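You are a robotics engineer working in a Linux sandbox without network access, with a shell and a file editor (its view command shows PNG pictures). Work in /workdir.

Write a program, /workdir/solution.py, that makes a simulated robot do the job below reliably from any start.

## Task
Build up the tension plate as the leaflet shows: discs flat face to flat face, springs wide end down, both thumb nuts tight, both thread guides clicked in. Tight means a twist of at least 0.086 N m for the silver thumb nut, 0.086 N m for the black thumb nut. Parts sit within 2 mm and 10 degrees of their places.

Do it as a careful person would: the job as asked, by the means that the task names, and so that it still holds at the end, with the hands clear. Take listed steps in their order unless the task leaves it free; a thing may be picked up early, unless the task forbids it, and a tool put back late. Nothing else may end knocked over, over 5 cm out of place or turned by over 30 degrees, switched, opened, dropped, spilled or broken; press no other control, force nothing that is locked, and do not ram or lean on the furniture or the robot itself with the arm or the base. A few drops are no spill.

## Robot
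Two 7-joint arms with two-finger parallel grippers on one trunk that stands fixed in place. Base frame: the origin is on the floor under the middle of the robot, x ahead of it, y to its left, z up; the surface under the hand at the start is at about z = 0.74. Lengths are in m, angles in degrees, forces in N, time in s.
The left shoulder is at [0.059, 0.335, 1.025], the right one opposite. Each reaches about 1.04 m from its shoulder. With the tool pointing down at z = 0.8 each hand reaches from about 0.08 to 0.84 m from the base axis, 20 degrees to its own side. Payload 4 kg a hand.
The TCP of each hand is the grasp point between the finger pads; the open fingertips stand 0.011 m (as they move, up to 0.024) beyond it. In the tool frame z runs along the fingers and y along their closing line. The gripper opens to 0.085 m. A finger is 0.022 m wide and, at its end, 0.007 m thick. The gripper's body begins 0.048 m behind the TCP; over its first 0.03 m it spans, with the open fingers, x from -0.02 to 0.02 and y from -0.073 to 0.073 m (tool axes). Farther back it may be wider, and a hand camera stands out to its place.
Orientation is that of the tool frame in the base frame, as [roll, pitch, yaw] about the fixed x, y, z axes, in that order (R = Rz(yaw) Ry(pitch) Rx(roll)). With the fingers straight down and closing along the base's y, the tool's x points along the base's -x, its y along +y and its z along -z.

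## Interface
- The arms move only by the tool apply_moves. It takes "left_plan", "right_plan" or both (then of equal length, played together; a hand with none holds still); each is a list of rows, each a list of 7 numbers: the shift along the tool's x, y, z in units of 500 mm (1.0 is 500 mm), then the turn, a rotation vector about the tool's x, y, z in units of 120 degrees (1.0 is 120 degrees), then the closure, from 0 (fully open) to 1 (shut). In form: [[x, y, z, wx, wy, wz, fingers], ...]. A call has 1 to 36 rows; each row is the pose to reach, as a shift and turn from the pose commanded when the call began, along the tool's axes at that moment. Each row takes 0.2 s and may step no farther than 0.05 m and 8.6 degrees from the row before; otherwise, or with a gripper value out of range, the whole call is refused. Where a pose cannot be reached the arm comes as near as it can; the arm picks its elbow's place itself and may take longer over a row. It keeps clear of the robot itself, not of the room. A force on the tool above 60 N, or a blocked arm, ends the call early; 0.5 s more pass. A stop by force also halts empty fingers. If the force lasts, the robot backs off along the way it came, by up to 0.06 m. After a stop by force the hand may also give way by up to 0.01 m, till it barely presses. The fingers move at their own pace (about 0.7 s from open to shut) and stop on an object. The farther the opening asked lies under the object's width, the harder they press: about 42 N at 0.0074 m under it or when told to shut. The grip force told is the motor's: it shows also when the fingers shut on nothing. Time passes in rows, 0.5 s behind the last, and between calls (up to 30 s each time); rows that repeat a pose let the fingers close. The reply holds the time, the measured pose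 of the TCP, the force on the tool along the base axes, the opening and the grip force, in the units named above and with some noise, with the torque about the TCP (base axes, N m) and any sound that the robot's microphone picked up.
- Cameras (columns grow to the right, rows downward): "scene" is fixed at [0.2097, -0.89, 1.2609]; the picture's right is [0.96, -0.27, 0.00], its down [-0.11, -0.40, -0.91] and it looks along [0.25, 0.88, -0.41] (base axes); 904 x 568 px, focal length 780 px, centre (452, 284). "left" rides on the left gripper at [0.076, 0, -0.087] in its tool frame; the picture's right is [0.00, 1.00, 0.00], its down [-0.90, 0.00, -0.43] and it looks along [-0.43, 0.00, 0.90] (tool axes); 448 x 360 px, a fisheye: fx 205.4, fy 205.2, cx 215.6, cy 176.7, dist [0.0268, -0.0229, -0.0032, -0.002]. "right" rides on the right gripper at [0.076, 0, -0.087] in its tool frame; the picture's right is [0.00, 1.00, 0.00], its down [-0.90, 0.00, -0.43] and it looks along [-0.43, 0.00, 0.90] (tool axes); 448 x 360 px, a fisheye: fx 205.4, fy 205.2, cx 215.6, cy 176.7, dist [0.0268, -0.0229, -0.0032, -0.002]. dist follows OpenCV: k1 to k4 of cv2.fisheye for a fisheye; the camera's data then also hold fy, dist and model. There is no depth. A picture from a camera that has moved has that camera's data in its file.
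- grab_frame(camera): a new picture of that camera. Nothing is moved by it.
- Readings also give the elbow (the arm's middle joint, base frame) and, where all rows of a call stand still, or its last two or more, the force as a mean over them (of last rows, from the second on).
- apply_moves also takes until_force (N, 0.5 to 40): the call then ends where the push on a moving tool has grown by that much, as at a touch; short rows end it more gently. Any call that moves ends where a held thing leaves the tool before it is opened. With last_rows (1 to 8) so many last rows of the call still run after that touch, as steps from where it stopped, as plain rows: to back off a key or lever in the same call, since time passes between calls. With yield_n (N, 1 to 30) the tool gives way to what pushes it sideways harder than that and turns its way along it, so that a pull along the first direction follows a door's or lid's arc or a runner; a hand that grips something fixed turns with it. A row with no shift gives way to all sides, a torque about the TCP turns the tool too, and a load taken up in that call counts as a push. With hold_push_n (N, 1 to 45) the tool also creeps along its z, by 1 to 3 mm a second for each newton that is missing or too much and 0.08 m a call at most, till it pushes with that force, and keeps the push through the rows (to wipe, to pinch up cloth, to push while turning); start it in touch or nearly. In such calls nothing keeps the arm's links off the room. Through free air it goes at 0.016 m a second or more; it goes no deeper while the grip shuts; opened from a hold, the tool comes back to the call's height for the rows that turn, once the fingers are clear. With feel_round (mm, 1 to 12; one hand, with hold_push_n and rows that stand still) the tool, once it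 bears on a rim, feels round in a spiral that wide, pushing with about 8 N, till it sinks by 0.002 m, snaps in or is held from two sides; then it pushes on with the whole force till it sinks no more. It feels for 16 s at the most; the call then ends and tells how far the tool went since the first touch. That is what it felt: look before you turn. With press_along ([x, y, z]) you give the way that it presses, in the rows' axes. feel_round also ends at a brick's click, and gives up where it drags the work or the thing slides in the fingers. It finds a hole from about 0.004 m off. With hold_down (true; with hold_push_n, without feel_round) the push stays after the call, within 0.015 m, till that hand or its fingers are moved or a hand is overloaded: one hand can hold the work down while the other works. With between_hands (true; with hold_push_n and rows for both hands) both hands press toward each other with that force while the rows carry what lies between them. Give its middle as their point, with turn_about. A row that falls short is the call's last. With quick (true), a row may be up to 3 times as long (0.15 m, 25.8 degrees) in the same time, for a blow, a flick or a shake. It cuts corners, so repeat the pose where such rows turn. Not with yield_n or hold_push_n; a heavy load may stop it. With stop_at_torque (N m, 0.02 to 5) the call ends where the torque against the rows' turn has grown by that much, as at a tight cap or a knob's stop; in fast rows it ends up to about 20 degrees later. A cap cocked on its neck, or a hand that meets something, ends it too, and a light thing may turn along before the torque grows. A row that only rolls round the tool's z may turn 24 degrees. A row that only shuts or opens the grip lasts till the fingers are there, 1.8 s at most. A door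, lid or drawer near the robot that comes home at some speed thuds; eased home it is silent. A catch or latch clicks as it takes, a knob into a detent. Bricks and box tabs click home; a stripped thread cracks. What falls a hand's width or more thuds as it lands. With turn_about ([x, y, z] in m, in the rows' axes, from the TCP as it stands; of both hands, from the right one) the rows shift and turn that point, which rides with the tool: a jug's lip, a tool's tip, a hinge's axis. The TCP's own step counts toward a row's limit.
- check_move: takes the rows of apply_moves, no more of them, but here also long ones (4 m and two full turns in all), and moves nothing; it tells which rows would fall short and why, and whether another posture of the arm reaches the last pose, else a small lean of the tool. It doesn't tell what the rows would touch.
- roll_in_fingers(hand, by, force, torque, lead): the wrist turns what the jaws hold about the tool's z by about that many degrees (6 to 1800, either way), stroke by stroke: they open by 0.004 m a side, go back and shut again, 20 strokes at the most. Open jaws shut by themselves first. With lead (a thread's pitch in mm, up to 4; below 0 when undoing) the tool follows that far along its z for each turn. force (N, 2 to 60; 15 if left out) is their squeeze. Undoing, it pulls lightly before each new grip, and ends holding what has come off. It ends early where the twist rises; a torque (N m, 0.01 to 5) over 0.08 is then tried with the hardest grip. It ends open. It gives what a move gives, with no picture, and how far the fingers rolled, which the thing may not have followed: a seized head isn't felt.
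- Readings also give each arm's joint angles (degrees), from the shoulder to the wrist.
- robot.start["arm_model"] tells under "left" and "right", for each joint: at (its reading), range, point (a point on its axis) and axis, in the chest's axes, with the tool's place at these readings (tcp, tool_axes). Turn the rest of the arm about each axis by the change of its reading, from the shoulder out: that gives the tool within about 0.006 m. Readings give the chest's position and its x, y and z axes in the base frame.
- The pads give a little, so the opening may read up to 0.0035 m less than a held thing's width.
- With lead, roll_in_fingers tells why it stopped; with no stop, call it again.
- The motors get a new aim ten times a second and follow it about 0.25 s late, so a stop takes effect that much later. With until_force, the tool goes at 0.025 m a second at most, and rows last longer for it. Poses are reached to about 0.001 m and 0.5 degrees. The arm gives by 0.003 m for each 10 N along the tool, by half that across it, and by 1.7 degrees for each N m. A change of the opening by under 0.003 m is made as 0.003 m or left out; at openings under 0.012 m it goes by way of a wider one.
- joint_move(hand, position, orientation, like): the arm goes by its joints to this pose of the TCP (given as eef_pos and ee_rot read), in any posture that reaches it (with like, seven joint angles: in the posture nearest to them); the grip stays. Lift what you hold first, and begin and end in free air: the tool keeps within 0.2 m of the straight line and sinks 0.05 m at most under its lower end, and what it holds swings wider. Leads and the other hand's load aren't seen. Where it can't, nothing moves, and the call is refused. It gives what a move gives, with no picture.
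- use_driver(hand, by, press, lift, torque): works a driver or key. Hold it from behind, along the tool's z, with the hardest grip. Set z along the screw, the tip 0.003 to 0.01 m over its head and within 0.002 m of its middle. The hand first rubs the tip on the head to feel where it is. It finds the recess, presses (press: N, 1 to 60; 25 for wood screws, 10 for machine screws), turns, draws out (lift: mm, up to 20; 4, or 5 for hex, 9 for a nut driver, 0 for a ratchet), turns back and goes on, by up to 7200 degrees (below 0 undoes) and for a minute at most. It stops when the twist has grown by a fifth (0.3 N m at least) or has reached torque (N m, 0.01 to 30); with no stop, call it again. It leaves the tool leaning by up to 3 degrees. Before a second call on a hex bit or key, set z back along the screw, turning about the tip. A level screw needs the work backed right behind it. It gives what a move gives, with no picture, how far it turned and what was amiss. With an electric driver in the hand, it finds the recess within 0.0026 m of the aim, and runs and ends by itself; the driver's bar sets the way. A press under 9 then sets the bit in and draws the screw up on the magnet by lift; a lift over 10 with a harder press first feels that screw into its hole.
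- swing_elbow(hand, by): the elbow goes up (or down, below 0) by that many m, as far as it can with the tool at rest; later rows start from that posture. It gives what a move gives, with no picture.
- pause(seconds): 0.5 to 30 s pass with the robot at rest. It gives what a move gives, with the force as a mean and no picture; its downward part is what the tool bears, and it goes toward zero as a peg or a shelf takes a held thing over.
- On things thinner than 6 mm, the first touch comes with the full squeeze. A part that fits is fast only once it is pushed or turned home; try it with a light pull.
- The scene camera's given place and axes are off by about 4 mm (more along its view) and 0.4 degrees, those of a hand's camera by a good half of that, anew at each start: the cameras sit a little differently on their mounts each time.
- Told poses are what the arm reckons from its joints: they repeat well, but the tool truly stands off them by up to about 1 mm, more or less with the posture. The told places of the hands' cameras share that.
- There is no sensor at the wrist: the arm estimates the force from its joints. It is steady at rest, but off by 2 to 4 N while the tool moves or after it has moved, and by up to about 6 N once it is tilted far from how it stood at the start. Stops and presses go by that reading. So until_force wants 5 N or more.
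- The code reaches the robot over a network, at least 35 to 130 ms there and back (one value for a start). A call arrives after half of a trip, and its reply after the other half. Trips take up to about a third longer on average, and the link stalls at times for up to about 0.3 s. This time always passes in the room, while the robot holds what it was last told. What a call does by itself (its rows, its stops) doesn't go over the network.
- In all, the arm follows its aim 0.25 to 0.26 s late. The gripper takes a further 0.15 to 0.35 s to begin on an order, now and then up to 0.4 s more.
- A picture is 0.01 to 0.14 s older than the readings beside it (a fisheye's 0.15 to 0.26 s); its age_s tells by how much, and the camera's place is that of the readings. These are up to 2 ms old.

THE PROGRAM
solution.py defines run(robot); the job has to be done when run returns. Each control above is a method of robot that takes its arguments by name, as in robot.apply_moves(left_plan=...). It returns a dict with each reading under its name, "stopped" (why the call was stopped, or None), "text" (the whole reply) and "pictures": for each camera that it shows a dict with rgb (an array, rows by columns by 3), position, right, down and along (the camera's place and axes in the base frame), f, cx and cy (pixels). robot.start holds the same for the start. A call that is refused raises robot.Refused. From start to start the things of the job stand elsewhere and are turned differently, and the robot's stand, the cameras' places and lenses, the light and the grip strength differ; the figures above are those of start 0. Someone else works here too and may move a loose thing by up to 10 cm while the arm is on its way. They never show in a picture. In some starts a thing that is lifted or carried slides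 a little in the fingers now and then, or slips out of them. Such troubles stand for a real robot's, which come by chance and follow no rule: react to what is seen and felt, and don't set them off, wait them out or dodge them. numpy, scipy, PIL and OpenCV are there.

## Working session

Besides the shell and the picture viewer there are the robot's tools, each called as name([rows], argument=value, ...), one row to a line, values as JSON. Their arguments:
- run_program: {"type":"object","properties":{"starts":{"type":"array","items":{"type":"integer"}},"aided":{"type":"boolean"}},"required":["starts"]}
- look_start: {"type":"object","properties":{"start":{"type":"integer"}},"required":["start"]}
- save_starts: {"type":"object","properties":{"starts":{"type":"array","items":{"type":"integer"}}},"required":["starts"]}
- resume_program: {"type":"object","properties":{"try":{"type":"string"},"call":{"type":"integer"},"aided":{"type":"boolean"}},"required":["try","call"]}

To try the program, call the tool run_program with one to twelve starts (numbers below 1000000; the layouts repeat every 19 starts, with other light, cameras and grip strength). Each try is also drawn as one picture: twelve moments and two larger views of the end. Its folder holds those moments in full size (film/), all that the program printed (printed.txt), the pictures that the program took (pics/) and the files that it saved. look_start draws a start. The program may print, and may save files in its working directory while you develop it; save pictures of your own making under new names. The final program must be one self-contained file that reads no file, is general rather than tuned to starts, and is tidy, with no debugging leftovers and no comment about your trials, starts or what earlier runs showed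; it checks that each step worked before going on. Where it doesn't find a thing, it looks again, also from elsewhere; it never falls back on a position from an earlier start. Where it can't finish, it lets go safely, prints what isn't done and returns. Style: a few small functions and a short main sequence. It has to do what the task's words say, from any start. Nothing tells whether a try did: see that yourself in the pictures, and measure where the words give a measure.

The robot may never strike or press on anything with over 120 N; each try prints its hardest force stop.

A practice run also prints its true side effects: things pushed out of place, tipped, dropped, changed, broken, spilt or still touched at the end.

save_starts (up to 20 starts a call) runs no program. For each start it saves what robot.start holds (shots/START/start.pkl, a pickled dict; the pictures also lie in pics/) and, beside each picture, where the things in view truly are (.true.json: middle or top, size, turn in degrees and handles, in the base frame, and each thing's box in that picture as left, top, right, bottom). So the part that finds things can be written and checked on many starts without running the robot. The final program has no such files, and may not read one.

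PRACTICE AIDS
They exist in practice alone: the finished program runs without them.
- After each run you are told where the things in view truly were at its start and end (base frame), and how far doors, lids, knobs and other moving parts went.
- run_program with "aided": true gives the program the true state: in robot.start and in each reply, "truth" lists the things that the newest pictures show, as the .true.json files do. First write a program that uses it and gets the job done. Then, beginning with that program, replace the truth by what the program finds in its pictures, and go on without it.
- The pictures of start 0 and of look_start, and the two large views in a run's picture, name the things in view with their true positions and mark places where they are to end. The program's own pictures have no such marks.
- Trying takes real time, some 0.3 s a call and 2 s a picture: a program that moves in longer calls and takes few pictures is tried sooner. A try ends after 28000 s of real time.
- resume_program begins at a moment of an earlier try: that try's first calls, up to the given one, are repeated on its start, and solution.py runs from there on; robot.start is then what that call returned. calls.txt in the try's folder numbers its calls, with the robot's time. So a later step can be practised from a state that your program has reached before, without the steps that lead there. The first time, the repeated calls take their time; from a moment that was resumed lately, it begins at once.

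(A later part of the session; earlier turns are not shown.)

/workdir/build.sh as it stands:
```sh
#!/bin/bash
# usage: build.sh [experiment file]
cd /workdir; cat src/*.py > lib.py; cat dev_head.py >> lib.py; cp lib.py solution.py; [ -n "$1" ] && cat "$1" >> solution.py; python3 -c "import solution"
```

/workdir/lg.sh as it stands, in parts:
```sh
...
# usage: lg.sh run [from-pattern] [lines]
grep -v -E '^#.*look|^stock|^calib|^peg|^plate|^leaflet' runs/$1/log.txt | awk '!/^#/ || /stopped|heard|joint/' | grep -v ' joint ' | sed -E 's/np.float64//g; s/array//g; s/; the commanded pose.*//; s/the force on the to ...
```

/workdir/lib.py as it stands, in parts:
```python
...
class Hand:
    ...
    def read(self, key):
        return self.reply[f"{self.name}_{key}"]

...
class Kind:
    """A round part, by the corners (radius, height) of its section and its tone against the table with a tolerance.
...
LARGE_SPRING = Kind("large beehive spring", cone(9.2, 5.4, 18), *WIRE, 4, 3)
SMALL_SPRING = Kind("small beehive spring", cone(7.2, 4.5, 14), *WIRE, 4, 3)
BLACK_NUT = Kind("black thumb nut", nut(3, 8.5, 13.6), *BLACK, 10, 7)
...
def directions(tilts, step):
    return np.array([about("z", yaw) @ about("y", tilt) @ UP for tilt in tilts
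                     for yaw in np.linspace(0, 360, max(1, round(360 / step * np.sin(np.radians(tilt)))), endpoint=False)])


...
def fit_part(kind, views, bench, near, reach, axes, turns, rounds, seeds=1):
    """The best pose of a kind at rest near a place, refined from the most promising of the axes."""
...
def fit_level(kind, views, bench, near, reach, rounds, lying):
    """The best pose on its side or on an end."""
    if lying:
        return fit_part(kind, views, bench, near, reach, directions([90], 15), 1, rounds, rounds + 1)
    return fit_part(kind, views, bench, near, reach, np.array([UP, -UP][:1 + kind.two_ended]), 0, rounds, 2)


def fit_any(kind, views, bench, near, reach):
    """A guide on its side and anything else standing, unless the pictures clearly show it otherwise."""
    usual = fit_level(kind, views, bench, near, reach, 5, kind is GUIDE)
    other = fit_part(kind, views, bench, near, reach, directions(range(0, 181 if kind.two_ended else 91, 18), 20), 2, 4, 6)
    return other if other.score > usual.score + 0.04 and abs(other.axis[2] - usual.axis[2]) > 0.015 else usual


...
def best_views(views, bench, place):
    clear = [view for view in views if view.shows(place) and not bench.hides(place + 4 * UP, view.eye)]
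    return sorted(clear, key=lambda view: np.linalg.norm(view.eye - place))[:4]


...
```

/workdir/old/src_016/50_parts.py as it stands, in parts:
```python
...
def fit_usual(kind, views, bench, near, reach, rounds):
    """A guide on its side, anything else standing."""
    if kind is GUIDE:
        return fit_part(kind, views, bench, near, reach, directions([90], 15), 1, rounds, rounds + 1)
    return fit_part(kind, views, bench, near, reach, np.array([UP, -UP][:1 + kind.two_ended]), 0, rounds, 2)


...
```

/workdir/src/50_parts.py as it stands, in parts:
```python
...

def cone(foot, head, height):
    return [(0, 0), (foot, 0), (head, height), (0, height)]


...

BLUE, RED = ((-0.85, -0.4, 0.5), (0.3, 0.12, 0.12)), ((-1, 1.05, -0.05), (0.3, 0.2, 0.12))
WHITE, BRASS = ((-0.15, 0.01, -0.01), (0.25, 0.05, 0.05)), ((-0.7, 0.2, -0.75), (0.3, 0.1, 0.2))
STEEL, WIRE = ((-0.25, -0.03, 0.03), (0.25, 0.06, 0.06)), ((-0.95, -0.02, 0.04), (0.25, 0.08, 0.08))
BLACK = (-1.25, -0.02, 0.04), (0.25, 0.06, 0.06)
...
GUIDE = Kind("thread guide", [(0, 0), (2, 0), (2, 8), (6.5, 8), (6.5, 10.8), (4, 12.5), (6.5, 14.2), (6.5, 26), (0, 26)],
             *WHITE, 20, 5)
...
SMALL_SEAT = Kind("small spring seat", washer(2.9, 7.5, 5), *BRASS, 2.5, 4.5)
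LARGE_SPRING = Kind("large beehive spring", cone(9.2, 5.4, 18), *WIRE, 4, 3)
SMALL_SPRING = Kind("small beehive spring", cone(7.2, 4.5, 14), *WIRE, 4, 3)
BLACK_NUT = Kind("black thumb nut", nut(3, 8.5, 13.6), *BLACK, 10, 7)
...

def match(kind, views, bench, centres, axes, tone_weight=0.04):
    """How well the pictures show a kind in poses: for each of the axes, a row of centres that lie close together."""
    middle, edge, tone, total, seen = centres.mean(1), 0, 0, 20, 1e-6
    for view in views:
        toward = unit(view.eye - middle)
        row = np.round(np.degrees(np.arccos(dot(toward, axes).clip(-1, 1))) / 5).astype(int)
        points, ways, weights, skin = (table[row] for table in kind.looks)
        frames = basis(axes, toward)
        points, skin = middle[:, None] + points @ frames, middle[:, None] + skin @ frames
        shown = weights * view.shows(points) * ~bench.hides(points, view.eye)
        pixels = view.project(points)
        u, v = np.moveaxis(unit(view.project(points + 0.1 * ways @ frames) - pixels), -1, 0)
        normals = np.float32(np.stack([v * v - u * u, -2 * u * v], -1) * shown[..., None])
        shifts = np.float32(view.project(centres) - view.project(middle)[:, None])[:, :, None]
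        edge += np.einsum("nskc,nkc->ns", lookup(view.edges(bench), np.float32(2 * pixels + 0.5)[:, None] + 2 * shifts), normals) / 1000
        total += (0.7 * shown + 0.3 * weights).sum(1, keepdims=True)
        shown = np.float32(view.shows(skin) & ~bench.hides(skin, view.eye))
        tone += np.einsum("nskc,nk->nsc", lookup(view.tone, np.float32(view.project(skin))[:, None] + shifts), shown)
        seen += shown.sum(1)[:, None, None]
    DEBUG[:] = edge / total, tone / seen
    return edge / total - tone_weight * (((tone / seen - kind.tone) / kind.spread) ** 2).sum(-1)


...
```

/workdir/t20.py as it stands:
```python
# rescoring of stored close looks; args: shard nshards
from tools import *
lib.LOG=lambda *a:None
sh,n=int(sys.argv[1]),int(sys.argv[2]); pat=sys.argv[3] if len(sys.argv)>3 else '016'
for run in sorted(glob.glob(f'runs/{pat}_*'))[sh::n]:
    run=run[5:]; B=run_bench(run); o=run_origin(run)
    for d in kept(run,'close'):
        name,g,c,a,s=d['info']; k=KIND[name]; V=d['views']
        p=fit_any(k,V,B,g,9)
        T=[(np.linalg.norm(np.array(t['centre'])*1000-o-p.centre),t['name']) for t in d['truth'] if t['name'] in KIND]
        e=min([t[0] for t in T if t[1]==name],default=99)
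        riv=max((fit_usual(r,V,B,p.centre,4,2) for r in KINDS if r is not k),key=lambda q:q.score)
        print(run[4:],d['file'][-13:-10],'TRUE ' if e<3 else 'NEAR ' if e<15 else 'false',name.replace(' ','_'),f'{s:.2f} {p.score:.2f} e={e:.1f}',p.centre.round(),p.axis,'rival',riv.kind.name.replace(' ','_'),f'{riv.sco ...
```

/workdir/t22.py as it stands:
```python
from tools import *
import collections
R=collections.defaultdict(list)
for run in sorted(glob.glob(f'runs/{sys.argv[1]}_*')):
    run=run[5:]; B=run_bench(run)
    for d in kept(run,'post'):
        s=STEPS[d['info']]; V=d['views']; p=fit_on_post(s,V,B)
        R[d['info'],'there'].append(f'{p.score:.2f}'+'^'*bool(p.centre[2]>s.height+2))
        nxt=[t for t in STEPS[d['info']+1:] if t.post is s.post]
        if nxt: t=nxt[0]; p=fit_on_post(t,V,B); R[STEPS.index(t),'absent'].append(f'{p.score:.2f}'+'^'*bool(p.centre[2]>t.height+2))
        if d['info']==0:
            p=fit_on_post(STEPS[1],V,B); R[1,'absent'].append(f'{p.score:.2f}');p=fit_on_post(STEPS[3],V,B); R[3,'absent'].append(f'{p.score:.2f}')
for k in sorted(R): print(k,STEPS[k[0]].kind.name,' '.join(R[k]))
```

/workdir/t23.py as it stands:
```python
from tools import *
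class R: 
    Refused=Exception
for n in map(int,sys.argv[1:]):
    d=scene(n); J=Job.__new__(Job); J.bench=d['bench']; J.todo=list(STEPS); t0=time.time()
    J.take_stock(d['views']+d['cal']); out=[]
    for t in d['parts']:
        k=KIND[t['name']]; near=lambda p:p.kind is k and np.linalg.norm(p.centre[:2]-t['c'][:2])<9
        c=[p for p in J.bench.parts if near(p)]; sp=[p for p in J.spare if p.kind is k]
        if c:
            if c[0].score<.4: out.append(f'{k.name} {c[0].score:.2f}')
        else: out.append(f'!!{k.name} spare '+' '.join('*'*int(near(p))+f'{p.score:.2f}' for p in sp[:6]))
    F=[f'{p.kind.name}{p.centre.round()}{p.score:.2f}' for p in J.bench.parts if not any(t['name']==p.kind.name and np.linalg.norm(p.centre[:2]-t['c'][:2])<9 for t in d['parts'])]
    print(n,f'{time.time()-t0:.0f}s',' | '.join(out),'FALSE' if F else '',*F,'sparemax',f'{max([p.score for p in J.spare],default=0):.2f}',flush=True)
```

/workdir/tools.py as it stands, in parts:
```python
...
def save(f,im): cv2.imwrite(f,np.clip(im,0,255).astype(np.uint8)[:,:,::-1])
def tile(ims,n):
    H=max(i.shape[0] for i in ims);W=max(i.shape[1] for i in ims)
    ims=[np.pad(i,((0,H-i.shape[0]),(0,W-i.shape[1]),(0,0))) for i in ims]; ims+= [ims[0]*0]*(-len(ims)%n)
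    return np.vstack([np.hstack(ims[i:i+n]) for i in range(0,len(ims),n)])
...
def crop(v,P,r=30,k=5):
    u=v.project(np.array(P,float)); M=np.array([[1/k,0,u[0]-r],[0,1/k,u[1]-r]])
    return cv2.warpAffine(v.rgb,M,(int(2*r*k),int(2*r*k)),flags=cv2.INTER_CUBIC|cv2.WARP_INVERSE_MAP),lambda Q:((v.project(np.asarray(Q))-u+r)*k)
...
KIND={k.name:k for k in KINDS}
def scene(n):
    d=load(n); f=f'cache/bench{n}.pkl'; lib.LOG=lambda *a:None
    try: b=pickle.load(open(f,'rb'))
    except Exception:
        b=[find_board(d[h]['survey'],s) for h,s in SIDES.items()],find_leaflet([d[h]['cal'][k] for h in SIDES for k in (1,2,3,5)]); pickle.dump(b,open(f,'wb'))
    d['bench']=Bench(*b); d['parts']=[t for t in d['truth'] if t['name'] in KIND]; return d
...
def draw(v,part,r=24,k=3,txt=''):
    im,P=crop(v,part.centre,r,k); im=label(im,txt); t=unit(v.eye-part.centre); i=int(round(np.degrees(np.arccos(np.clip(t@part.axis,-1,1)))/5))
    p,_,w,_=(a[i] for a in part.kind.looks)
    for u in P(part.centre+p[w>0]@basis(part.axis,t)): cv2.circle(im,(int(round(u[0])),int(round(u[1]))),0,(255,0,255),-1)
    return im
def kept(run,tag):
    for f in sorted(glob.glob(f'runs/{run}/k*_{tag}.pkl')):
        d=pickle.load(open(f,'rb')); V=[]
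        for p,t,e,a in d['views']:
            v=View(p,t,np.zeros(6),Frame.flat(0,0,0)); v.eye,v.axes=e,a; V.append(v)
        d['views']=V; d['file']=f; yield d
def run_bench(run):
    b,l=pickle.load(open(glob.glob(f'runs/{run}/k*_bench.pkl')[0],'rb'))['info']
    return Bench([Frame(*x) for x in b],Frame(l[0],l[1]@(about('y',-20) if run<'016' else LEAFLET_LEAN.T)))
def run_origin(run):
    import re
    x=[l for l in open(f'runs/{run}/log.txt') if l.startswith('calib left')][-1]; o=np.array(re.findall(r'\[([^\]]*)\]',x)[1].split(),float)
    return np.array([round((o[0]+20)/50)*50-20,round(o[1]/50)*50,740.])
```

View /workdir/v/a.png

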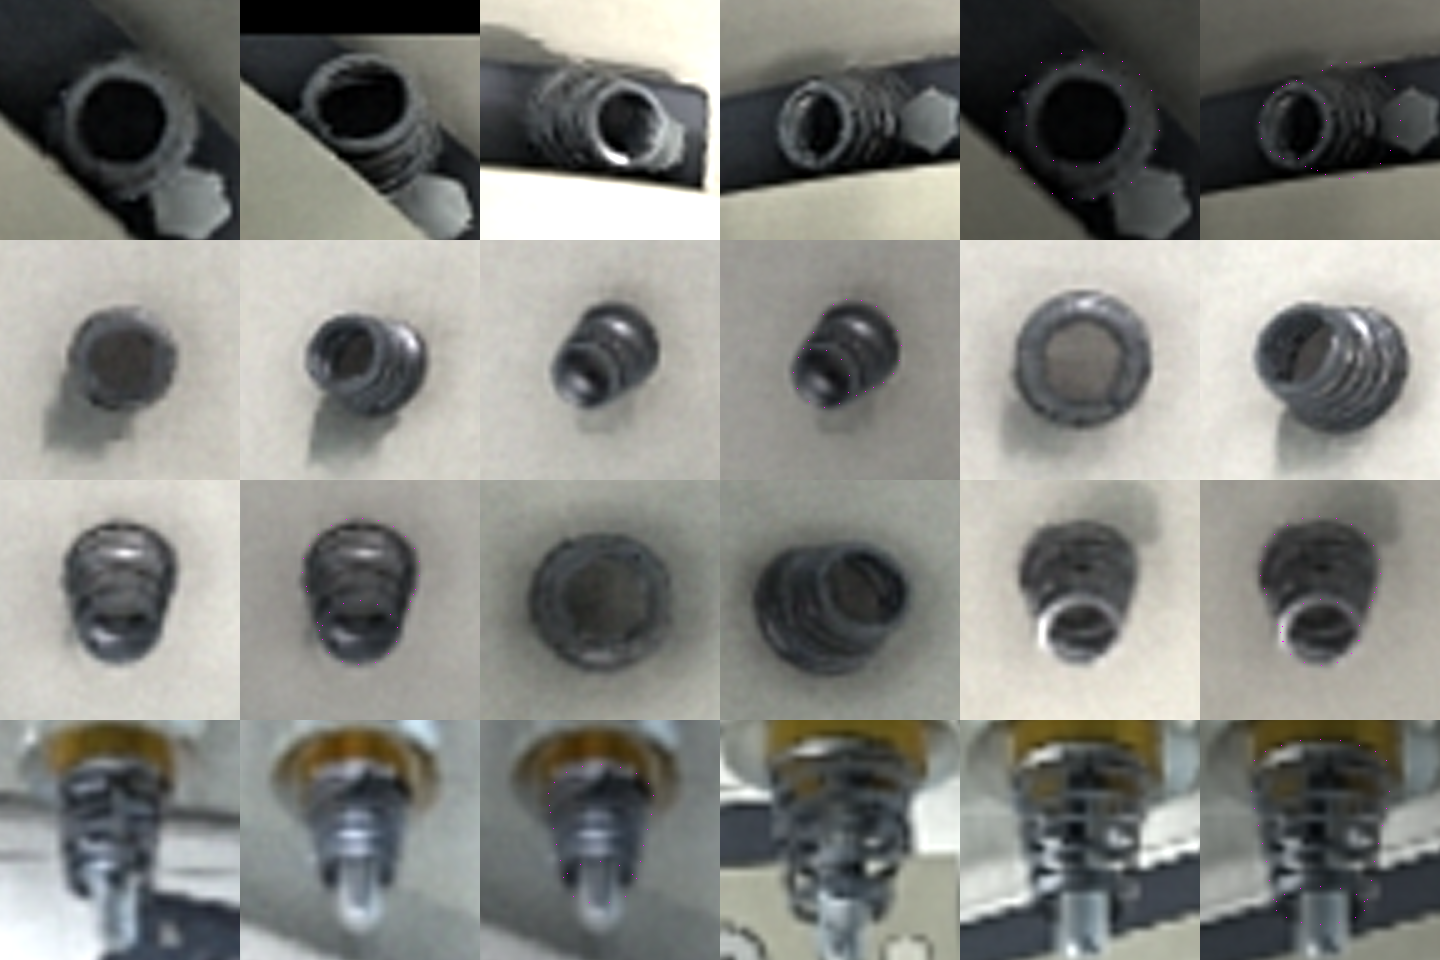

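```bash
cd /workdir; cat > t25.py <<'E'
from tools import *
C={LARGE_SPRING:[],SMALL_SPRING:[]}; F=[]
for run in sorted(glob.glob('runs/016_*')):
    run=run[5:]; B=run_bench(run)
    for d in kept(run,'close'):
        n,g,c,a,s=d['info']
        if 'beehive' not in n: continue
        if run=='016_start15':
            F.append((d['views'],B,g))
            if abs(g[0]-35)<9 and abs(g[1]+66)<12: C[LARGE_SPRING].append((d['views'],B,np.array([36.5,-62,17.])))
        else: C[KIND[n]].append((d['views'],B,c))
def mk(k,foot,head,bulge,wire,n):
    h=k.height; t=np.linspace(0,1,n+1)
    sec=[(foot-wire,0)]+list(zip(foot+(head-foot)*t+bulge*4*t*(1-t),h*t))+[(head-wire,h)]
    return Kind('x',sec,(-1.05,-.04,.05),(.3,.08,.08),4,3)
k=[LARGE_SPRING,SMALL_SPRING][int(sys.argv[1])]
def ev(kk): return np.array([fit_level(kk,V,B,c,2,3,False).score for V,B,c in C[k]])
print(ev(k))
x=np.array([k.width/2,[6,5][int(sys.argv[1])],.3,1.5]); 
for n in (2,3,4):
    best=ev(mk(k,*x,n))
    for it in range(2):
      for i,st in ((0,.25),(1,.25),(2,.25),(3,.3)):
        for sg in (1,-1):
            y=x.copy(); y[i]+=sg*st
            if y[2]<=0: continue
            e=ev(mk(k,*y,n))
            if e.mean()>best.mean(): best,x=e,y; break
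    kk=mk(k,*x,n); print(n,x,best,flush=True)
    print('   any',[ (f'{p.score:.2f}',p.centre.round().tolist(),round(p.axis[2],2)) for p in (fit_any(kk,V,B,g,9) for V,B,g in F)],flush=True)
E
(python3 t25.py 0 > o1 &  python3 t25.py 1 > o2; wait); cat o1 o2 | sed 's/np.float64//g'
```

```text
[0.67 0.85 0.71 0.03 0.02 0.05 0.6  0.64 0.8 ]
2 [9.2 6.  0.8 1.2] [0.64 0.7  0.63 0.2  0.25 0.28 0.54 0.59 0.68]
   any [('0.31', [38.0, -63.0, 19.0], (0.96)), ('0.27', [39.0, 78.0, 16.0], (-0.11)), ('0.30', [38.0, -63.0, 19.0], (0.98)), ('0.16', [-40.0, -72.0, 16.0], (-0.1)), ('0.29', [39.0, 78.0, 16.0], (-0.14)), ('0.24', [38.0, -66.0, 20.0], (0.93)), ('0.23', [35.0, 77.0, 16.0], (-0.12))]
3 [9.2  6.   0.55 1.2 ] [0.64 0.65 0.6  0.14 0.2  0.26 0.5  0.55 0.66]
   any [('0.28', [39.0, -63.0, 19.0], (0.96)), ('0.22', [35.0, 77.0, 17.0], (-0.07)), ('0.27', [38.0, -62.0, 19.0], (0.97)), ('0.15', [-43.0, -70.0, 14.0], (0.36)), ('0.27', [39.0, 78.0, 16.0], (-0.14)), ('0.19', [38.0, -68.0, 20.0], (0.87)), ('0.24', [39.0, 78.0, 16.0], (-0.14))]
4 [9.2  6.   0.55 1.2 ] [0.62 0.64 0.59 0.14 0.19 0.25 0.49 0.53 0.65]
   any [('0.28', [38.0, -63.0, 19.0], (0.97)), ('0.22', [36.0, 77.0, 16.0], (-0.1)), ('0.28', [38.0, -63.0, 19.0], (0.97)), ('0.15', [-40.0, -72.0, 16.0], (-0.07)), ('0.22', [34.0, 76.0, 16.0], (-0.12)), ('0.24', [38.0, -65.0, 20.0], (0.93)), ('0.21', [35.0, 76.0, 16.0], (-0.12))]
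[0.82 0.74 0.82 0.76 0.74 0.75]
2 [7.2  5.   0.55 0.9 ] [0.71 0.63 0.71 0.69 0.66 0.66]
   any [('0.28', [38.0, -61.0, 17.0], (0.95)), ('0.30', [33.0, 70.0, 16.0], (-0.45)), ('0.28', [38.0, -61.0, 17.0], (0.93)), ('0.17', [-42.0, -72.0, 14.0], (-0.16)), ('0.30', [38.0, 75.0, 14.0], (-0.15)), ('0.24', [38.0, -64.0, 17.0], (0.93)), ('0.26', [40.0, 76.0, 14.0], (-0.19))]
3 [7.2  4.75 0.8  0.6 ] [0.73 0.67 0.71 0.7  0.65 0.67]
   any [('0.26', [39.0, -60.0, 18.0], (0.87)), ('0.26', [32.0, 69.0, 15.0], (-0.44)), ('0.27', [38.0, -61.0, 17.0], (0.92)), ('0.16', [-38.0, -72.0, 15.0], (0.31)), ('0.27', [41.0, 76.0, 15.0], (-0.19)), ('0.22', [37.0, -64.0, 16.0], (-0.87)), ('0.26', [41.0, 76.0, 15.0], (-0.19))]
4 [7.2  4.75 0.8  0.6 ] [0.72 0.64 0.73 0.71 0.68 0.67]
   any [('0.26', [39.0, -61.0, 17.0], (0.89)), ('0.23', [34.0, 70.0, 15.0], (-0.47)), ('0.26', [39.0, -61.0, 17.0], (0.91)), ('0.14', [-38.0, -72.0, 16.0], (0.31)), ('0.24', [38.0, 75.0, 15.0], (-0.15)), ('0.22', [37.0, -64.0, 16.0], (-0.89)), ('0.21', [41.0, 76.0, 15.0], (-0.19))]
```

```bash
cd /workdir; cat > t24.py <<'E'
from tools import *
run='016_start15'; B=run_bench(run); o=run_origin(run); ims=[]
h=18; t=np.linspace(0,1,3)
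k=Kind('x',[(8,0)]+list(zip(9.2-3.2*t+.7*4*t*(1-t),h*t))+[(4.7,h)],(-1.05,-.04,.05),(.3,.08,.08),4,3)
for d in kept(run,'close'):
    g=d['info'][1]
    if abs(g[0]-35)<9 and abs(g[1]+66)<12 and len(ims)<16:
        print([t for t in d['truth'] if t['name']==LARGE_SPRING.name])
        V=d['views']
        for p in (fit_level(k,V,B,g,9,5,False),fit_any(k,V,B,g,9)):
            print(p.centre,p.axis,p.score,p.edge,p.tone)
            for v in V:
                im=np.clip(crop(v,p.centre,20,7)[0]*1.8,0,255).astype(np.uint8).copy(); P=crop(v,p.centre,20,7)[1]
                for u in P(p.rims): cv2.circle(im,(int(u[0]),int(u[1])),1,(255,0,255),-1)
                ims.append(im)
save('v/a.png',tile(ims,4))
E
python3 t24.py
```

```text
[{'name': 'large beehive spring', 'centre': [0.566, -0.162, 0.757], 'size': [0.019, 0.019, 0.018], 'yaw': 1.0, 'tilt': 0, 'foot_top_z': [0.748, 0.766]}]
[ 36.14 -62.58  17.  ] [0. 0. 1.] 0.17440727620006602 0.3290026 [-1.56 -0.1   0.1 ]
[ 38.14 -63.14  18.81] [-0.23  0.03  0.97] 0.31523229612523473 0.3504798 [-1.23 -0.09  0.08]
[{'name': 'large beehive spring', 'centre': [0.566, -0.162, 0.757], 'size': [0.019, 0.019, 0.018], 'yaw': 1.0, 'tilt': 0, 'foot_top_z': [0.748, 0.766]}]
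[ 35.97 -62.45  17.  ] [0. 0. 1.] 0.2388438500453573 0.36910832 [-1.52 -0.09  0.1 ]
[ 38.12 -62.88  18.89] [-0.24  0.01  0.97] 0.31143243475021426 0.33979797 [-1.2  -0.09  0.08]
```

View /workdir/v/a.png

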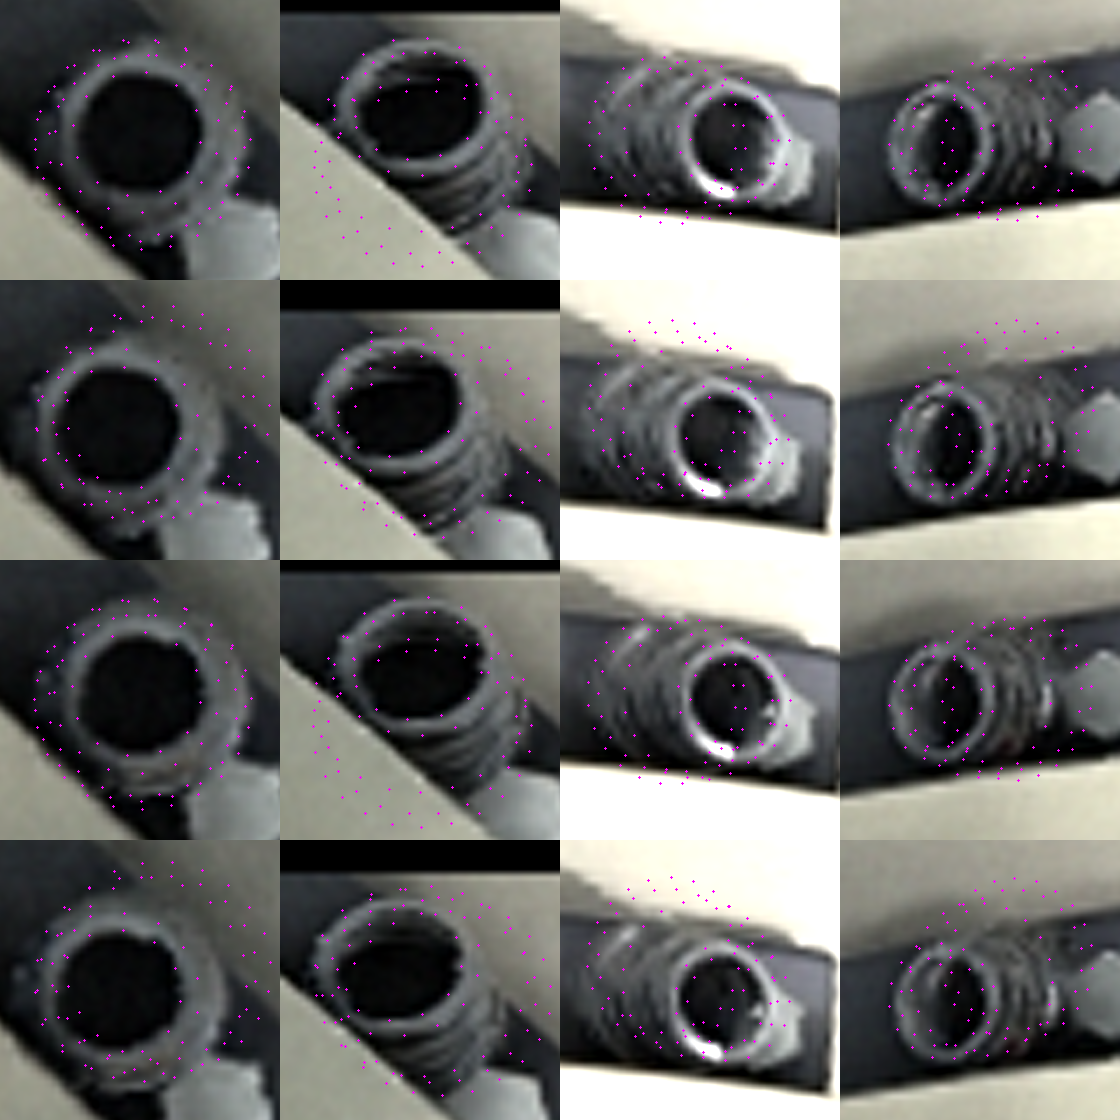

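```bash
cd /workdir; python3 - <<'E'
p='src/50_parts.py'; s=open(p).read()
s=s.replace('''def cone(foot, head, height):
    return [(0, 0), (foot, 0), (head, height), (0, height)]
''','''def beehive(foot, head, height):
    return [(foot - 1.2, 0), (foot, 0), ((foot + head) / 2 + 0.6, height / 2), (head, height), (head - 1.2, height)]
''').replace('cone(9.2, 5.4, 18)','beehive(9.2, 6, 18)').replace('cone(7.2, 4.5, 14)','beehive(7.2, 4.9, 14)')
s=s.replace('((-0.95, -0.02, 0.04), (0.25, 0.08, 0.08))','((-1.05, -0.04, 0.06), (0.27, 0.09, 0.09))')
s=s.replace('''    return edge / total - tone_weight * (((tone / seen - kind.tone) / kind.spread) ** 2).sum(-1)
''','''    off = (tone / seen - kind.tone) / kind.spread
    off[..., 0] *= np.where(off[..., 0] < 0, SHADE, 1)
    return edge / total - 0.04 * (off ** 2).sum(-1)
''').replace(', tone_weight=0.04','').replace('BLUE, RED =','SHADE = 0.5\nBLUE, RED =')
open(p,'w').write(s)
s=open('t20.py').read().replace('fit_usual(r,V,B,p.centre,4,2)','fit_level(r,V,B,p.centre,4,2,r is GUIDE)'); open('t20.py','w').write(s)
E
./build.sh; (python3 t20.py 0 2 > o1 &  python3 t20.py 1 2 > o2; wait); cat o1 o2 | grep -v TRUE | awk '$6>0.17' | cut -c1-150; cat o1 o2 | grep TRUE | awk '{k=$4; s[k]=s[k]" "$6"/"$NF} END{for(k in s) print k, s[k]}' | grep -v -E 'red|blue'; cat o1 o2 | grep TRUE | grep -v -E '\[ ?-?0\. +-?0\. +-?1\.\]|guide' | cut -c1-120; python3 t22.py 016 | grep -v -E 'red|blue|seat'
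```

```text
start15 042 false small_beehive_spring 0.33 0.30 e=244.2 [ 38. -61.  17.] [-0.19 -0.24  0.95] rival large_beehive_spring 0.27
start15 043 false small_beehive_spring 0.38 0.28 e=209.7 [33. 69. 15.] [-0.6   0.65 -0.47] rival large_beehive_spring 0.08
start15 045 false small_beehive_spring 0.36 0.30 e=243.2 [ 37. -61.  17.] [-0.09 -0.34  0.93] rival large_beehive_spring 0.32
start15 046 false small_beehive_spring 0.34 0.18 e=185.2 [-42. -72.  14.] [ 0.98  0.08 -0.18] rival large_beehive_spring 0.09
start15 047 false small_beehive_spring 0.34 0.29 e=215.0 [38. 75. 14.] [-0.32  0.93 -0.17] rival large_beehive_spring 0.12
start15 049 false small_beehive_spring 0.27 0.30 e=245.5 [ 37. -65.  16.] [ 0.15 -0.51 -0.85] rival large_beehive_spring 0.36
start15 050 false small_beehive_spring 0.38 0.27 e=218.4 [41. 76. 14.] [-0.14  0.97 -0.19] rival small_tension_disc 0.11
start18 017 false thread_guide 0.29 0.19 e=302.0 [ 94. 204.  13.] [0. 0. 1.] rival white_felt_washer 0.14
start18 027 false thread_guide 0.16 0.18 e=162.9 [ 100. -208.   13.] [0. 0. 1.] rival white_felt_washer 0.10
start17 012 NEAR  thread_guide 0.53 0.54 e=7.1 [  0. -82.  47.] [ 0.01 -0.02 -1.  ] rival silver_thumb_nut 0.36
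start9 012 NEAR  white_felt_washer 0.82 0.82 e=3.7 [-40. 355.  22.] [0. 0. 1.] rival small_tension_disc 0.19
small_tension_disc  0.65/0.30 0.56/0.30 0.67/0.35 0.61/0.34 0.60/0.56 0.65/0.39 0.60/0.36 0.67/0.30 0.59/0.33 0.68/0.38 0.61/0.36 0.76/0.31 0.60/0.34
silver_thumb_nut  0.53/0.33 0.55/0.39 0.54/0.32 0.61/0.40 0.90/0.40
small_spring_seat  0.62/0.30 0.58/0.32 0.60/0.37 0.65/0.29 0.65/0.35 0.60/0.34
black_thumb_nut  0.53/0.07 0.71/0.19 0.40/0.07 0.64/0.17 0.74/0.19 0.57/0.15 0.82/0.24
large_tension_disc  0.68/0.42 0.81/0.39 0.84/0.49 0.98/0.49 0.72/0.43 0.91/0.41 0.75/0.49 0.89/0.44 0.69/0.47 0.81/0.41 0.88/0.43 0.95/0.42
large_beehive_spring  0.64/0.36 0.58/0.35 0.69/0.40 0.62/0.34 0.55/0.25 0.68/0.40
small_beehive_spring  0.70/0.31 0.64/0.40 0.65/0.43 0.61/0.23 0.69/0.39 0.64/0.33
white_felt_washer  0.90/0.11 0.87/0.10 0.86/0.18 0.94/0.16 0.90/0.27
thread_guide  0.53/0.23 0.44/0.19 0.44/0.19 0.42/0.19 0.53/0.28 0.36/0.23 0.49/0.25 0.45/0.25 0.53/0.23 0.62/0.28 0.57/0.19 0.44/0.22 0.41/0.32 0.40/0.31 0.43/0.27 0.42/0.20 0.44/0.22 0.51/0.19 0.47/0.21 0.48/0.24 0.57/0.37 0.49/0.31 0.61/0.39 0.59/0.34 0.61/0.36 0.40/0.19 0.44/0.20 0.46/0.34 0.56/0.18 0.59/0.33 0.55/0.32
large_spring_seat  0.74/0.28 0.93/0.29 0.69/0.23 0.81/0.28 0.74/0.27 0.88/0.26
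start10 043 TRUE  black_thumb_nut 0.52 0.53 e=0.6 [  13. -169.   11.] [ 0.31 -0.03  0.95] rival large_beehive_spring 0.0
start15 029 TRUE  small_tension_disc 0.61 0.61 e=0.2 [-85. 210.  22.] [-0.19  0.02  0.98] rival large_tension_disc 0.34
start5 045 TRUE  black_thumb_nut 0.43 0.40 e=2.0 [ -21. -237.   14.] [ 0.68 -0.27  0.68] rival large_beehive_spring 0.07
(1, 'absent') thread guide 0.09 0.06 0.06 0.05 0.04 0.10 0.07 0.09
(1, 'there') thread guide 0.37 0.39 0.42 0.41 0.33 0.33 0.47
(2, 'there') thread guide 0.41 0.33 0.35 0.33 0.24 0.37
(3, 'absent') white felt washer 0.02 -0.02 -0.01 0.02 0.06 -0.04 -0.03 0.12
(3, 'there') white felt washer 0.41 0.41 0.29 0.41 0.31 0.22
(5, 'absent') large tension disc -6.91 -6.63 -7.21 -6.84 -6.65 -7.10
(5, 'there') large tension disc 0.39 0.38 0.40 0.33 0.33 0.45
(6, 'absent') small tension disc 0.12 0.14 0.11 0.16 0.14 0.07
(6, 'there') small tension disc 0.28 0.30 0.30 0.37 0.24 0.34
(7, 'absent') small tension disc 0.04 0.03 0.08 0.07 0.01 0.05
(7, 'there') small tension disc 0.21 0.18 0.15 0.19 0.19 0.21
(8, 'absent') large tension disc 0.17 0.13 0.13 0.07 0.11 0.12
(8, 'there') large tension disc 0.44 0.35 0.43 0.29 0.37 0.31
(11, 'absent') small beehive spring -0.41 -0.43 -0.58 -0.37 -0.38 -0.52
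(11, 'there') small beehive spring 0.16 0.22 0.27 0.15 0.22
(12, 'absent') large beehive spring -0.31 -0.34 -0.41 -0.32 -0.41 -0.47
(12, 'there') large beehive spring 0.18 0.16 0.13 0.11 0.21
(13, 'absent') black thumb nut -0.43 -0.63 -0.56 -0.53 -0.81
(13, 'there') black thumb nut 0.62 0.63 0.51 0.52 0.71
(14, 'absent') silver thumb nut -0.09 0.04 -0.02 -0.02 -0.02
(14, 'there') silver thumb nut 0.43 0.42 0.43 0.41 0.51
```

```bash
cd /workdir; (python3 t23.py 0 1 2 3 4 5 6 7 8 9 > o1 &  python3 t23.py 10 11 12 13 14 15 16 17 18 > o2; wait); cat o1 o2
```

```text
0 14s thread guide 0.31 | thread guide 0.33  sparemax 0.19
1 11s   sparemax 0.35
2 15s thread guide 0.38 | thread guide 0.40  sparemax 0.35
3 15s thread guide 0.31  sparemax 0.20
4 24s small beehive spring 0.39  sparemax 0.35
5 20s thread guide 0.35 | black thumb nut 0.34 | thread guide 0.32  sparemax 0.40
6 22s   sparemax 0.39
7 15s   sparemax 0.34
8 15s thread guide 0.34  sparemax 0.21
9 15s   sparemax 0.39
10 13s thread guide 0.31  sparemax 0.38
11 11s thread guide 0.38  sparemax 0.23
12 13s thread guide 0.40  sparemax 0.33
13 19s thread guide 0.32 | thread guide 0.29  sparemax 0.40
14 16s   sparemax 0.41
15 18s !!large beehive spring spare *0.19 0.15 0.13 FALSE large beehive spring[45. 79. 16.]0.30 sparemax 0.29
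16 13s   sparemax 0.33
17 21s silver thumb nut 0.33 | thread guide 0.39  sparemax 0.33
18 26s !!black thumb nut spare *0.20  sparemax 0.34
```

```bash
cd /workdir; cat > t24.py <<'E'
from tools import *
run='016_start15'; B=run_bench(run); o=run_origin(run); ims=[]
for d in kept(run,'close'):
    n,g=d['info'][:2]
    if 'beehive' in n:
        V=d['views']
        for p in (fit_level(LARGE_SPRING,V,B,g,9,5,False),fit_any(LARGE_SPRING,V,B,g,9)): print(p.centre,p.axis,f'{p.score:.2f} {p.edge:.2f}',p.tone,end=' | ')
        print()
        if g[1]>0 and len(ims)<8:
            for v in V:
                im=np.clip(crop(v,p.centre,28,5)[0]*1.5,0,255).astype(np.uint8).copy(); P=crop(v,p.centre,28,5)[1]
                for u in P(p.rims): cv2.circle(im,(int(u[0]),int(u[1])),1,(255,0,255),-1)
                ims.append(im)
d=scene(18); B=d['bench']; t=[t for t in d['parts'] if t['name']==BLACK_NUT.name][0]; print(t); V=best_views(d['views']+d['cal'],B,t['c']); p=fit_any(BLACK_NUT,V,B,t['c'],9); print(p.centre,p.axis,p.score,p.edge,p.tone)
ims+=[draw(v,p,28,5) for v in V]
save('v/a.png',tile(ims,4))
E
python3 t24.py
```

```text
[ 36.18 -62.57  17.  ] [0. 0. 1.] 0.27 0.33 [-1.55 -0.1   0.1 ] | [ 37.78 -63.34  18.59] [-0.19  0.05  0.98] 0.33 0.36 [-1.29 -0.09  0.09] | 
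[39.27 78.78 17.  ] [ 0.  0. -1.] 0.08 0.10 [-0.88 -0.04  0.07] | [38.16 78.27 16.5 ] [-0.32  0.94 -0.07] 0.28 0.28 [-1.07 -0.05  0.09] | 
[ 35.96 -62.46  17.  ] [0. 0. 1.] 0.32 0.37 [-1.49 -0.09  0.09] | [ 35.96 -62.46  17.  ] [0. 0. 1.] 0.32 0.37 [-1.49 -0.09  0.09] | 
[-37.04 -75.85  17.  ] [ 0.  0. -1.] 0.09 0.10 [-1.04 -0.05  0.1 ] | [-40.28 -71.61  16.1 ] [ 0.99  0.12 -0.07] 0.17 0.18 [-0.95 -0.05  0.1 ] | 
[39.16 75.72 17.  ] [0. 0. 1.] 0.12 0.13 [-0.93 -0.04  0.07] | [38.78 77.65 16.11] [-0.29  0.95 -0.14] 0.29 0.29 [-1.03 -0.05  0.07] | 
[ 36.03 -62.35  17.  ] [0. 0. 1.] 0.36 0.42 [-1.43 -0.11  0.11] | [ 36.03 -62.35  17.  ] [0. 0. 1.] 0.36 0.42 [-1.43 -0.11  0.11] | 
[39.32 76.38 17.  ] [0. 0. 1.] 0.11 0.12 [-0.94 -0.05  0.07] | [35.48 76.92 16.14] [-0.48  0.87 -0.12] 0.25 0.25 [-1.18 -0.05  0.07] | 
{'name': 'black thumb nut', 'centre': [0.483, -0.01, 0.752], 'size': [0.028, 0.028, 0.017], 'yaw': -100.0, 'tilt': 52, 'foot_top_z': [0.733, 0.772], 'c': array([53., 40., 12.])}
[52.57 39.8  14.13] [0.8  0.05 0.6 ] 0.4023507363939362 0.41012987 [-1.3  -0.    0.02]
```

View /workdir/v/a.png

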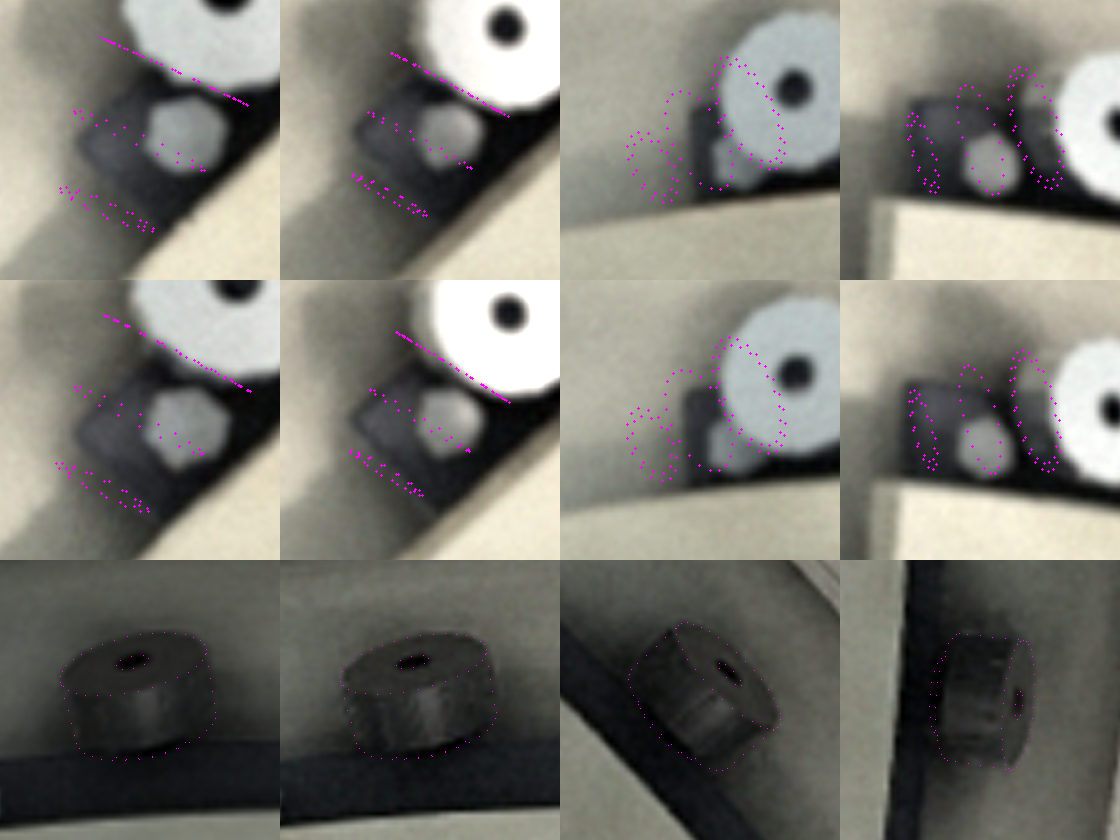

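```bash
cd /workdir; cat > t26.py <<'E'
from tools import *
lib.LOG=lambda *a:None
sh,n=int(sys.argv[1]),int(sys.argv[2])
for run in sorted(glob.glob(f'runs/01[36]_*'))[sh::n]:
    run=run[5:]; B=run_bench(run); o=run_origin(run)
    for d in kept(run,'close'):
        name,g,c,a,s=d['info']; k=KIND[name]; V=d['views']
        T=sorted((np.linalg.norm(np.array(t['centre'])*1000-o-c),t['tilt'],tuple(np.array(t['centre'])*1000-o)) for t in d['truth'] if t['name']==name)
        if not T or T[0][0]>12: continue
        u=fit_level(k,V,B,g,9,5,k is GUIDE); p=fit_part(k,V,B,g,9,directions(range(0,181 if k.two_ended else 91,18),20),2,4,6)
        tl=lambda q:round(np.degrees(np.arccos(q.axis[2])))
        if (p.score>u.score+.01 and abs(tl(p)-tl(u))>5) or abs(T[0][1]-tl(u))>4 and k.two_ended: print(run[4:],name,f'usual {u.score:.2f} t{tl(u)} other {p.score:.2f} t{tl(p)} true t{T[0][1]}',u.centre.round(),p.centre.round(),np.round(T[0][2]),flush=True)
E
(python3 t26.py 0 2 > o1 &  python3 t26.py 1 2 > o2; wait); cat o1 o2
```

```text
start0 small tension disc usual 0.36 t0 other 0.48 t10 true t0 [-155.  183.   22.] [-155.  183.   22.] [-155.  182.   22.]
start0 small tension disc usual 0.35 t0 other 0.41 t157 true t0 [-168.  -14.    2.] [-168.  -15.    6.] [-169.  -19.    2.]
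start0 small tension disc usual 0.39 t180 other 0.41 t174 true t180 [-157.  241.   20.] [-157.  241.   20.] [-157.  240.   19.]
start0 small tension disc usual 0.35 t0 other 0.47 t6 true t0 [-110.   10.    2.] [-110.   10.    3.] [-110.   10.    2.]
start0 small tension disc usual 0.36 t0 other 0.46 t11 true t0 [-110.   10.    2.] [-110.   10.    4.] [-110.   10.    2.]
start0 small tension disc usual 0.31 t0 other 0.40 t13 true t0 [-110.   10.    2.] [-110.   10.    4.] [-110.   10.    2.]
start0 small tension disc usual 0.39 t0 other 0.43 t9 true t0 [-110.   10.    2.] [-109.   11.    3.] [-110.   10.    2.]
start0 silver thumb nut usual 0.48 t0 other 0.53 t6 true t0 [ 32. 366.   8.] [ 32. 365.   9.] [ 32. 366.   8.]
start11 thread guide usual 0.18 t90 other 0.25 t29 true t90 [ 136. -245.    6.] [ 143. -249.   12.] [ 150. -250.    7.]
start11 thread guide usual 0.20 t90 other 0.26 t25 true t90 [ 136. -246.    6.] [ 142. -247.   12.] [ 150. -250.    7.]
start17 thread guide usual 0.22 t90 other 0.33 t25 true t90 [  20. -126.    6.] [  16. -133.   13.] [  13. -138.    7.]
start3 thread guide usual 0.19 t90 other 0.20 t33 true t90 [-34.  74.  14.] [-36.  68.  20.] [-34.  75.  15.]
start3 thread guide usual 0.17 t90 other 0.19 t32 true t90 [-34.  74.  14.] [-36.  68.  20.] [-34.  75.  15.]
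start3 thread guide usual 0.15 t90 other 0.18 t33 true t90 [-34.  74.  14.] [-35.  67.  20.] [-34.  75.  15.]
start3 thread guide usual 0.15 t90 other 0.19 t25 true t90 [-34.  74.  14.] [-35.  68.  21.] [-34.  75.  15.]
start3 thread guide usual 0.17 t90 other 0.19 t25 true t90 [-33.  74.  14.] [-34.  67.  21.] [-34.  75.  15.]
start3 thread guide usual 0.16 t90 other 0.19 t28 true t90 [-34.  74.  14.] [-34.  68.  20.] [-34.  75.  15.]
start3 thread guide usual 0.18 t90 other 0.21 t22 true t90 [-34.  74.  14.] [-35.  67.  21.] [-34.  75.  15.]
start10 small tension disc usual 0.56 t0 other 0.62 t7 true t0 [-62. 206.  22.] [-62. 206.  22.] [-62. 206.  22.]
start10 black thumb nut usual 0.30 t0 other 0.53 t18 true t17 [  15. -169.    8.] [  13. -169.   11.] [  13. -169.   11.]
start15 small tension disc usual 0.55 t0 other 0.61 t11 true t0 [-85. 210.  22.] [-85. 210.  22.] [-85. 210.  22.]
start15 small tension disc usual 0.60 t0 other 0.74 t8 true t0 [-101.    0.    2.] [-101.    1.    3.] [-101.    1.    2.]
start15 small spring seat usual 0.58 t0 other 0.61 t11 true t0 [-87. 154.  22.] [-87. 154.  23.] [-87. 154.  22.]
start5 small tension disc usual 0.60 t0 other 0.63 t11 true t0 [-74. 234.  22.] [-74. 234.  22.] [-74. 234.  22.]
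start5 small spring seat usual 0.60 t0 other 0.63 t11 true t0 [-73. 178.  22.] [-72. 178.  23.] [-72. 178.  22.]
start5 black thumb nut usual 0.26 t0 other 0.40 t47 true t47 [ -19. -238.    8.] [ -21. -237.   14.] [ -20. -238.   12.]
start15 thread guide usual 0.24 t90 other 0.32 t9 true t90 [ 28. 380.   6.] [ 28. 387.  13.] [ 29. 395.   7.]
start15 thread guide usual 0.24 t90 other 0.30 t9 true t90 [ 28. 380.   6.] [ 28. 387.  13.] [ 29. 395.   7.]
start18 small tension disc usual 0.61 t0 other 0.69 t11 true t0 [-74. 247.  22.] [-74. 246.  22.] [-74. 246.  22.]
start18 small tension disc usual 0.44 t0 other 0.53 t10 true t0 [-90.  -0.   2.] [-90.  -0.   3.] [-90.   0.   2.]
start18 small tension disc usual 0.48 t0 other 0.56 t11 true t0 [-89.   1.   2.] [-89.   1.   4.] [-89.   1.   2.]
start18 small tension disc usual 0.49 t0 other 0.53 t6 true t0 [-91.   0.   2.] [-91.   0.   3.] [-90.   0.   2.]
start18 small tension disc usual 0.49 t0 other 0.58 t10 true t0 [-90.   1.   2.] [-90.   1.   3.] [-90.   0.   2.]
start18 small tension disc usual 0.50 t0 other 0.57 t11 true t0 [-90.   0.   2.] [-90.   0.   3.] [-90.   0.   2.]
start18 small spring seat usual 0.63 t0 other 0.66 t6 true t0 [-83. 191.  22.] [-84. 191.  23.] [-84. 191.  22.]
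start18 black thumb nut usual 0.19 t0 other 0.38 t50 true t52 [53. 38. 14.] [53. 40. 14.] [53. 40. 12.]
start18 black thumb nut usual 0.16 t180 other 0.39 t53 true t52 [52. 37. 16.] [53. 40. 14.] [53. 40. 12.]
start4 small tension disc usual 0.57 t0 other 0.65 t6 true t0 [-47. 249.  22.] [-47. 248.  22.] [-47. 248.  22.]
start4 small spring seat usual 0.50 t0 other 0.52 t8 true t0 [-52. 192.  22.] [-52. 193.  23.] [-52. 192.  22.]
start9 thread guide usual 0.01 t90 other 0.05 t115 true t90 [-43. -45.  14.] [-44. -45.  19.] [-38. -36.  15.]
start9 thread guide usual -0.01 t90 other 0.10 t46 true t90 [-44. -42.  14.] [-43. -45.  18.] [-38. -36.  15.]
start11 small tension disc usual 0.59 t0 other 0.64 t6 true t0 [-86. 222.  22.] [-86. 222.  22.] [-85. 222.  22.]
start17 thread guide usual 0.18 t90 other 0.54 t179 true t0 [  7. -83.  40.] [  0. -82.  47.] [  0. -82.  40.]
start17 thread guide usual 0.16 t90 other 0.61 t0 true t0 [-100.    7.    6.] [-100.   -1.   13.] [-99.  -1.  13.]
start17 thread guide usual 0.13 t90 other 0.59 t0 true t0 [-92.  -1.   6.] [-100.    0.   13.] [-100.    0.   13.]
start17 thread guide usual 0.17 t90 other 0.61 t3 true t0 [-93.   6.   6.] [-100.    0.   13.] [-100.   -1.   13.]
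start3 small tension disc usual 0.61 t0 other 0.66 t6 true t0 [-41. 273.  22.] [-41. 273.  22.] [-41. 272.  22.]
start3 small spring seat usual 0.65 t0 other 0.67 t11 true t0 [-45. 216.  22.] [-45. 216.  23.] [-45. 216.  22.]
start9 small tension disc usual 0.60 t0 other 0.69 t6 true t0 [-43. 244.  22.] [-43. 244.  22.] [-40. 245.  22.]
```

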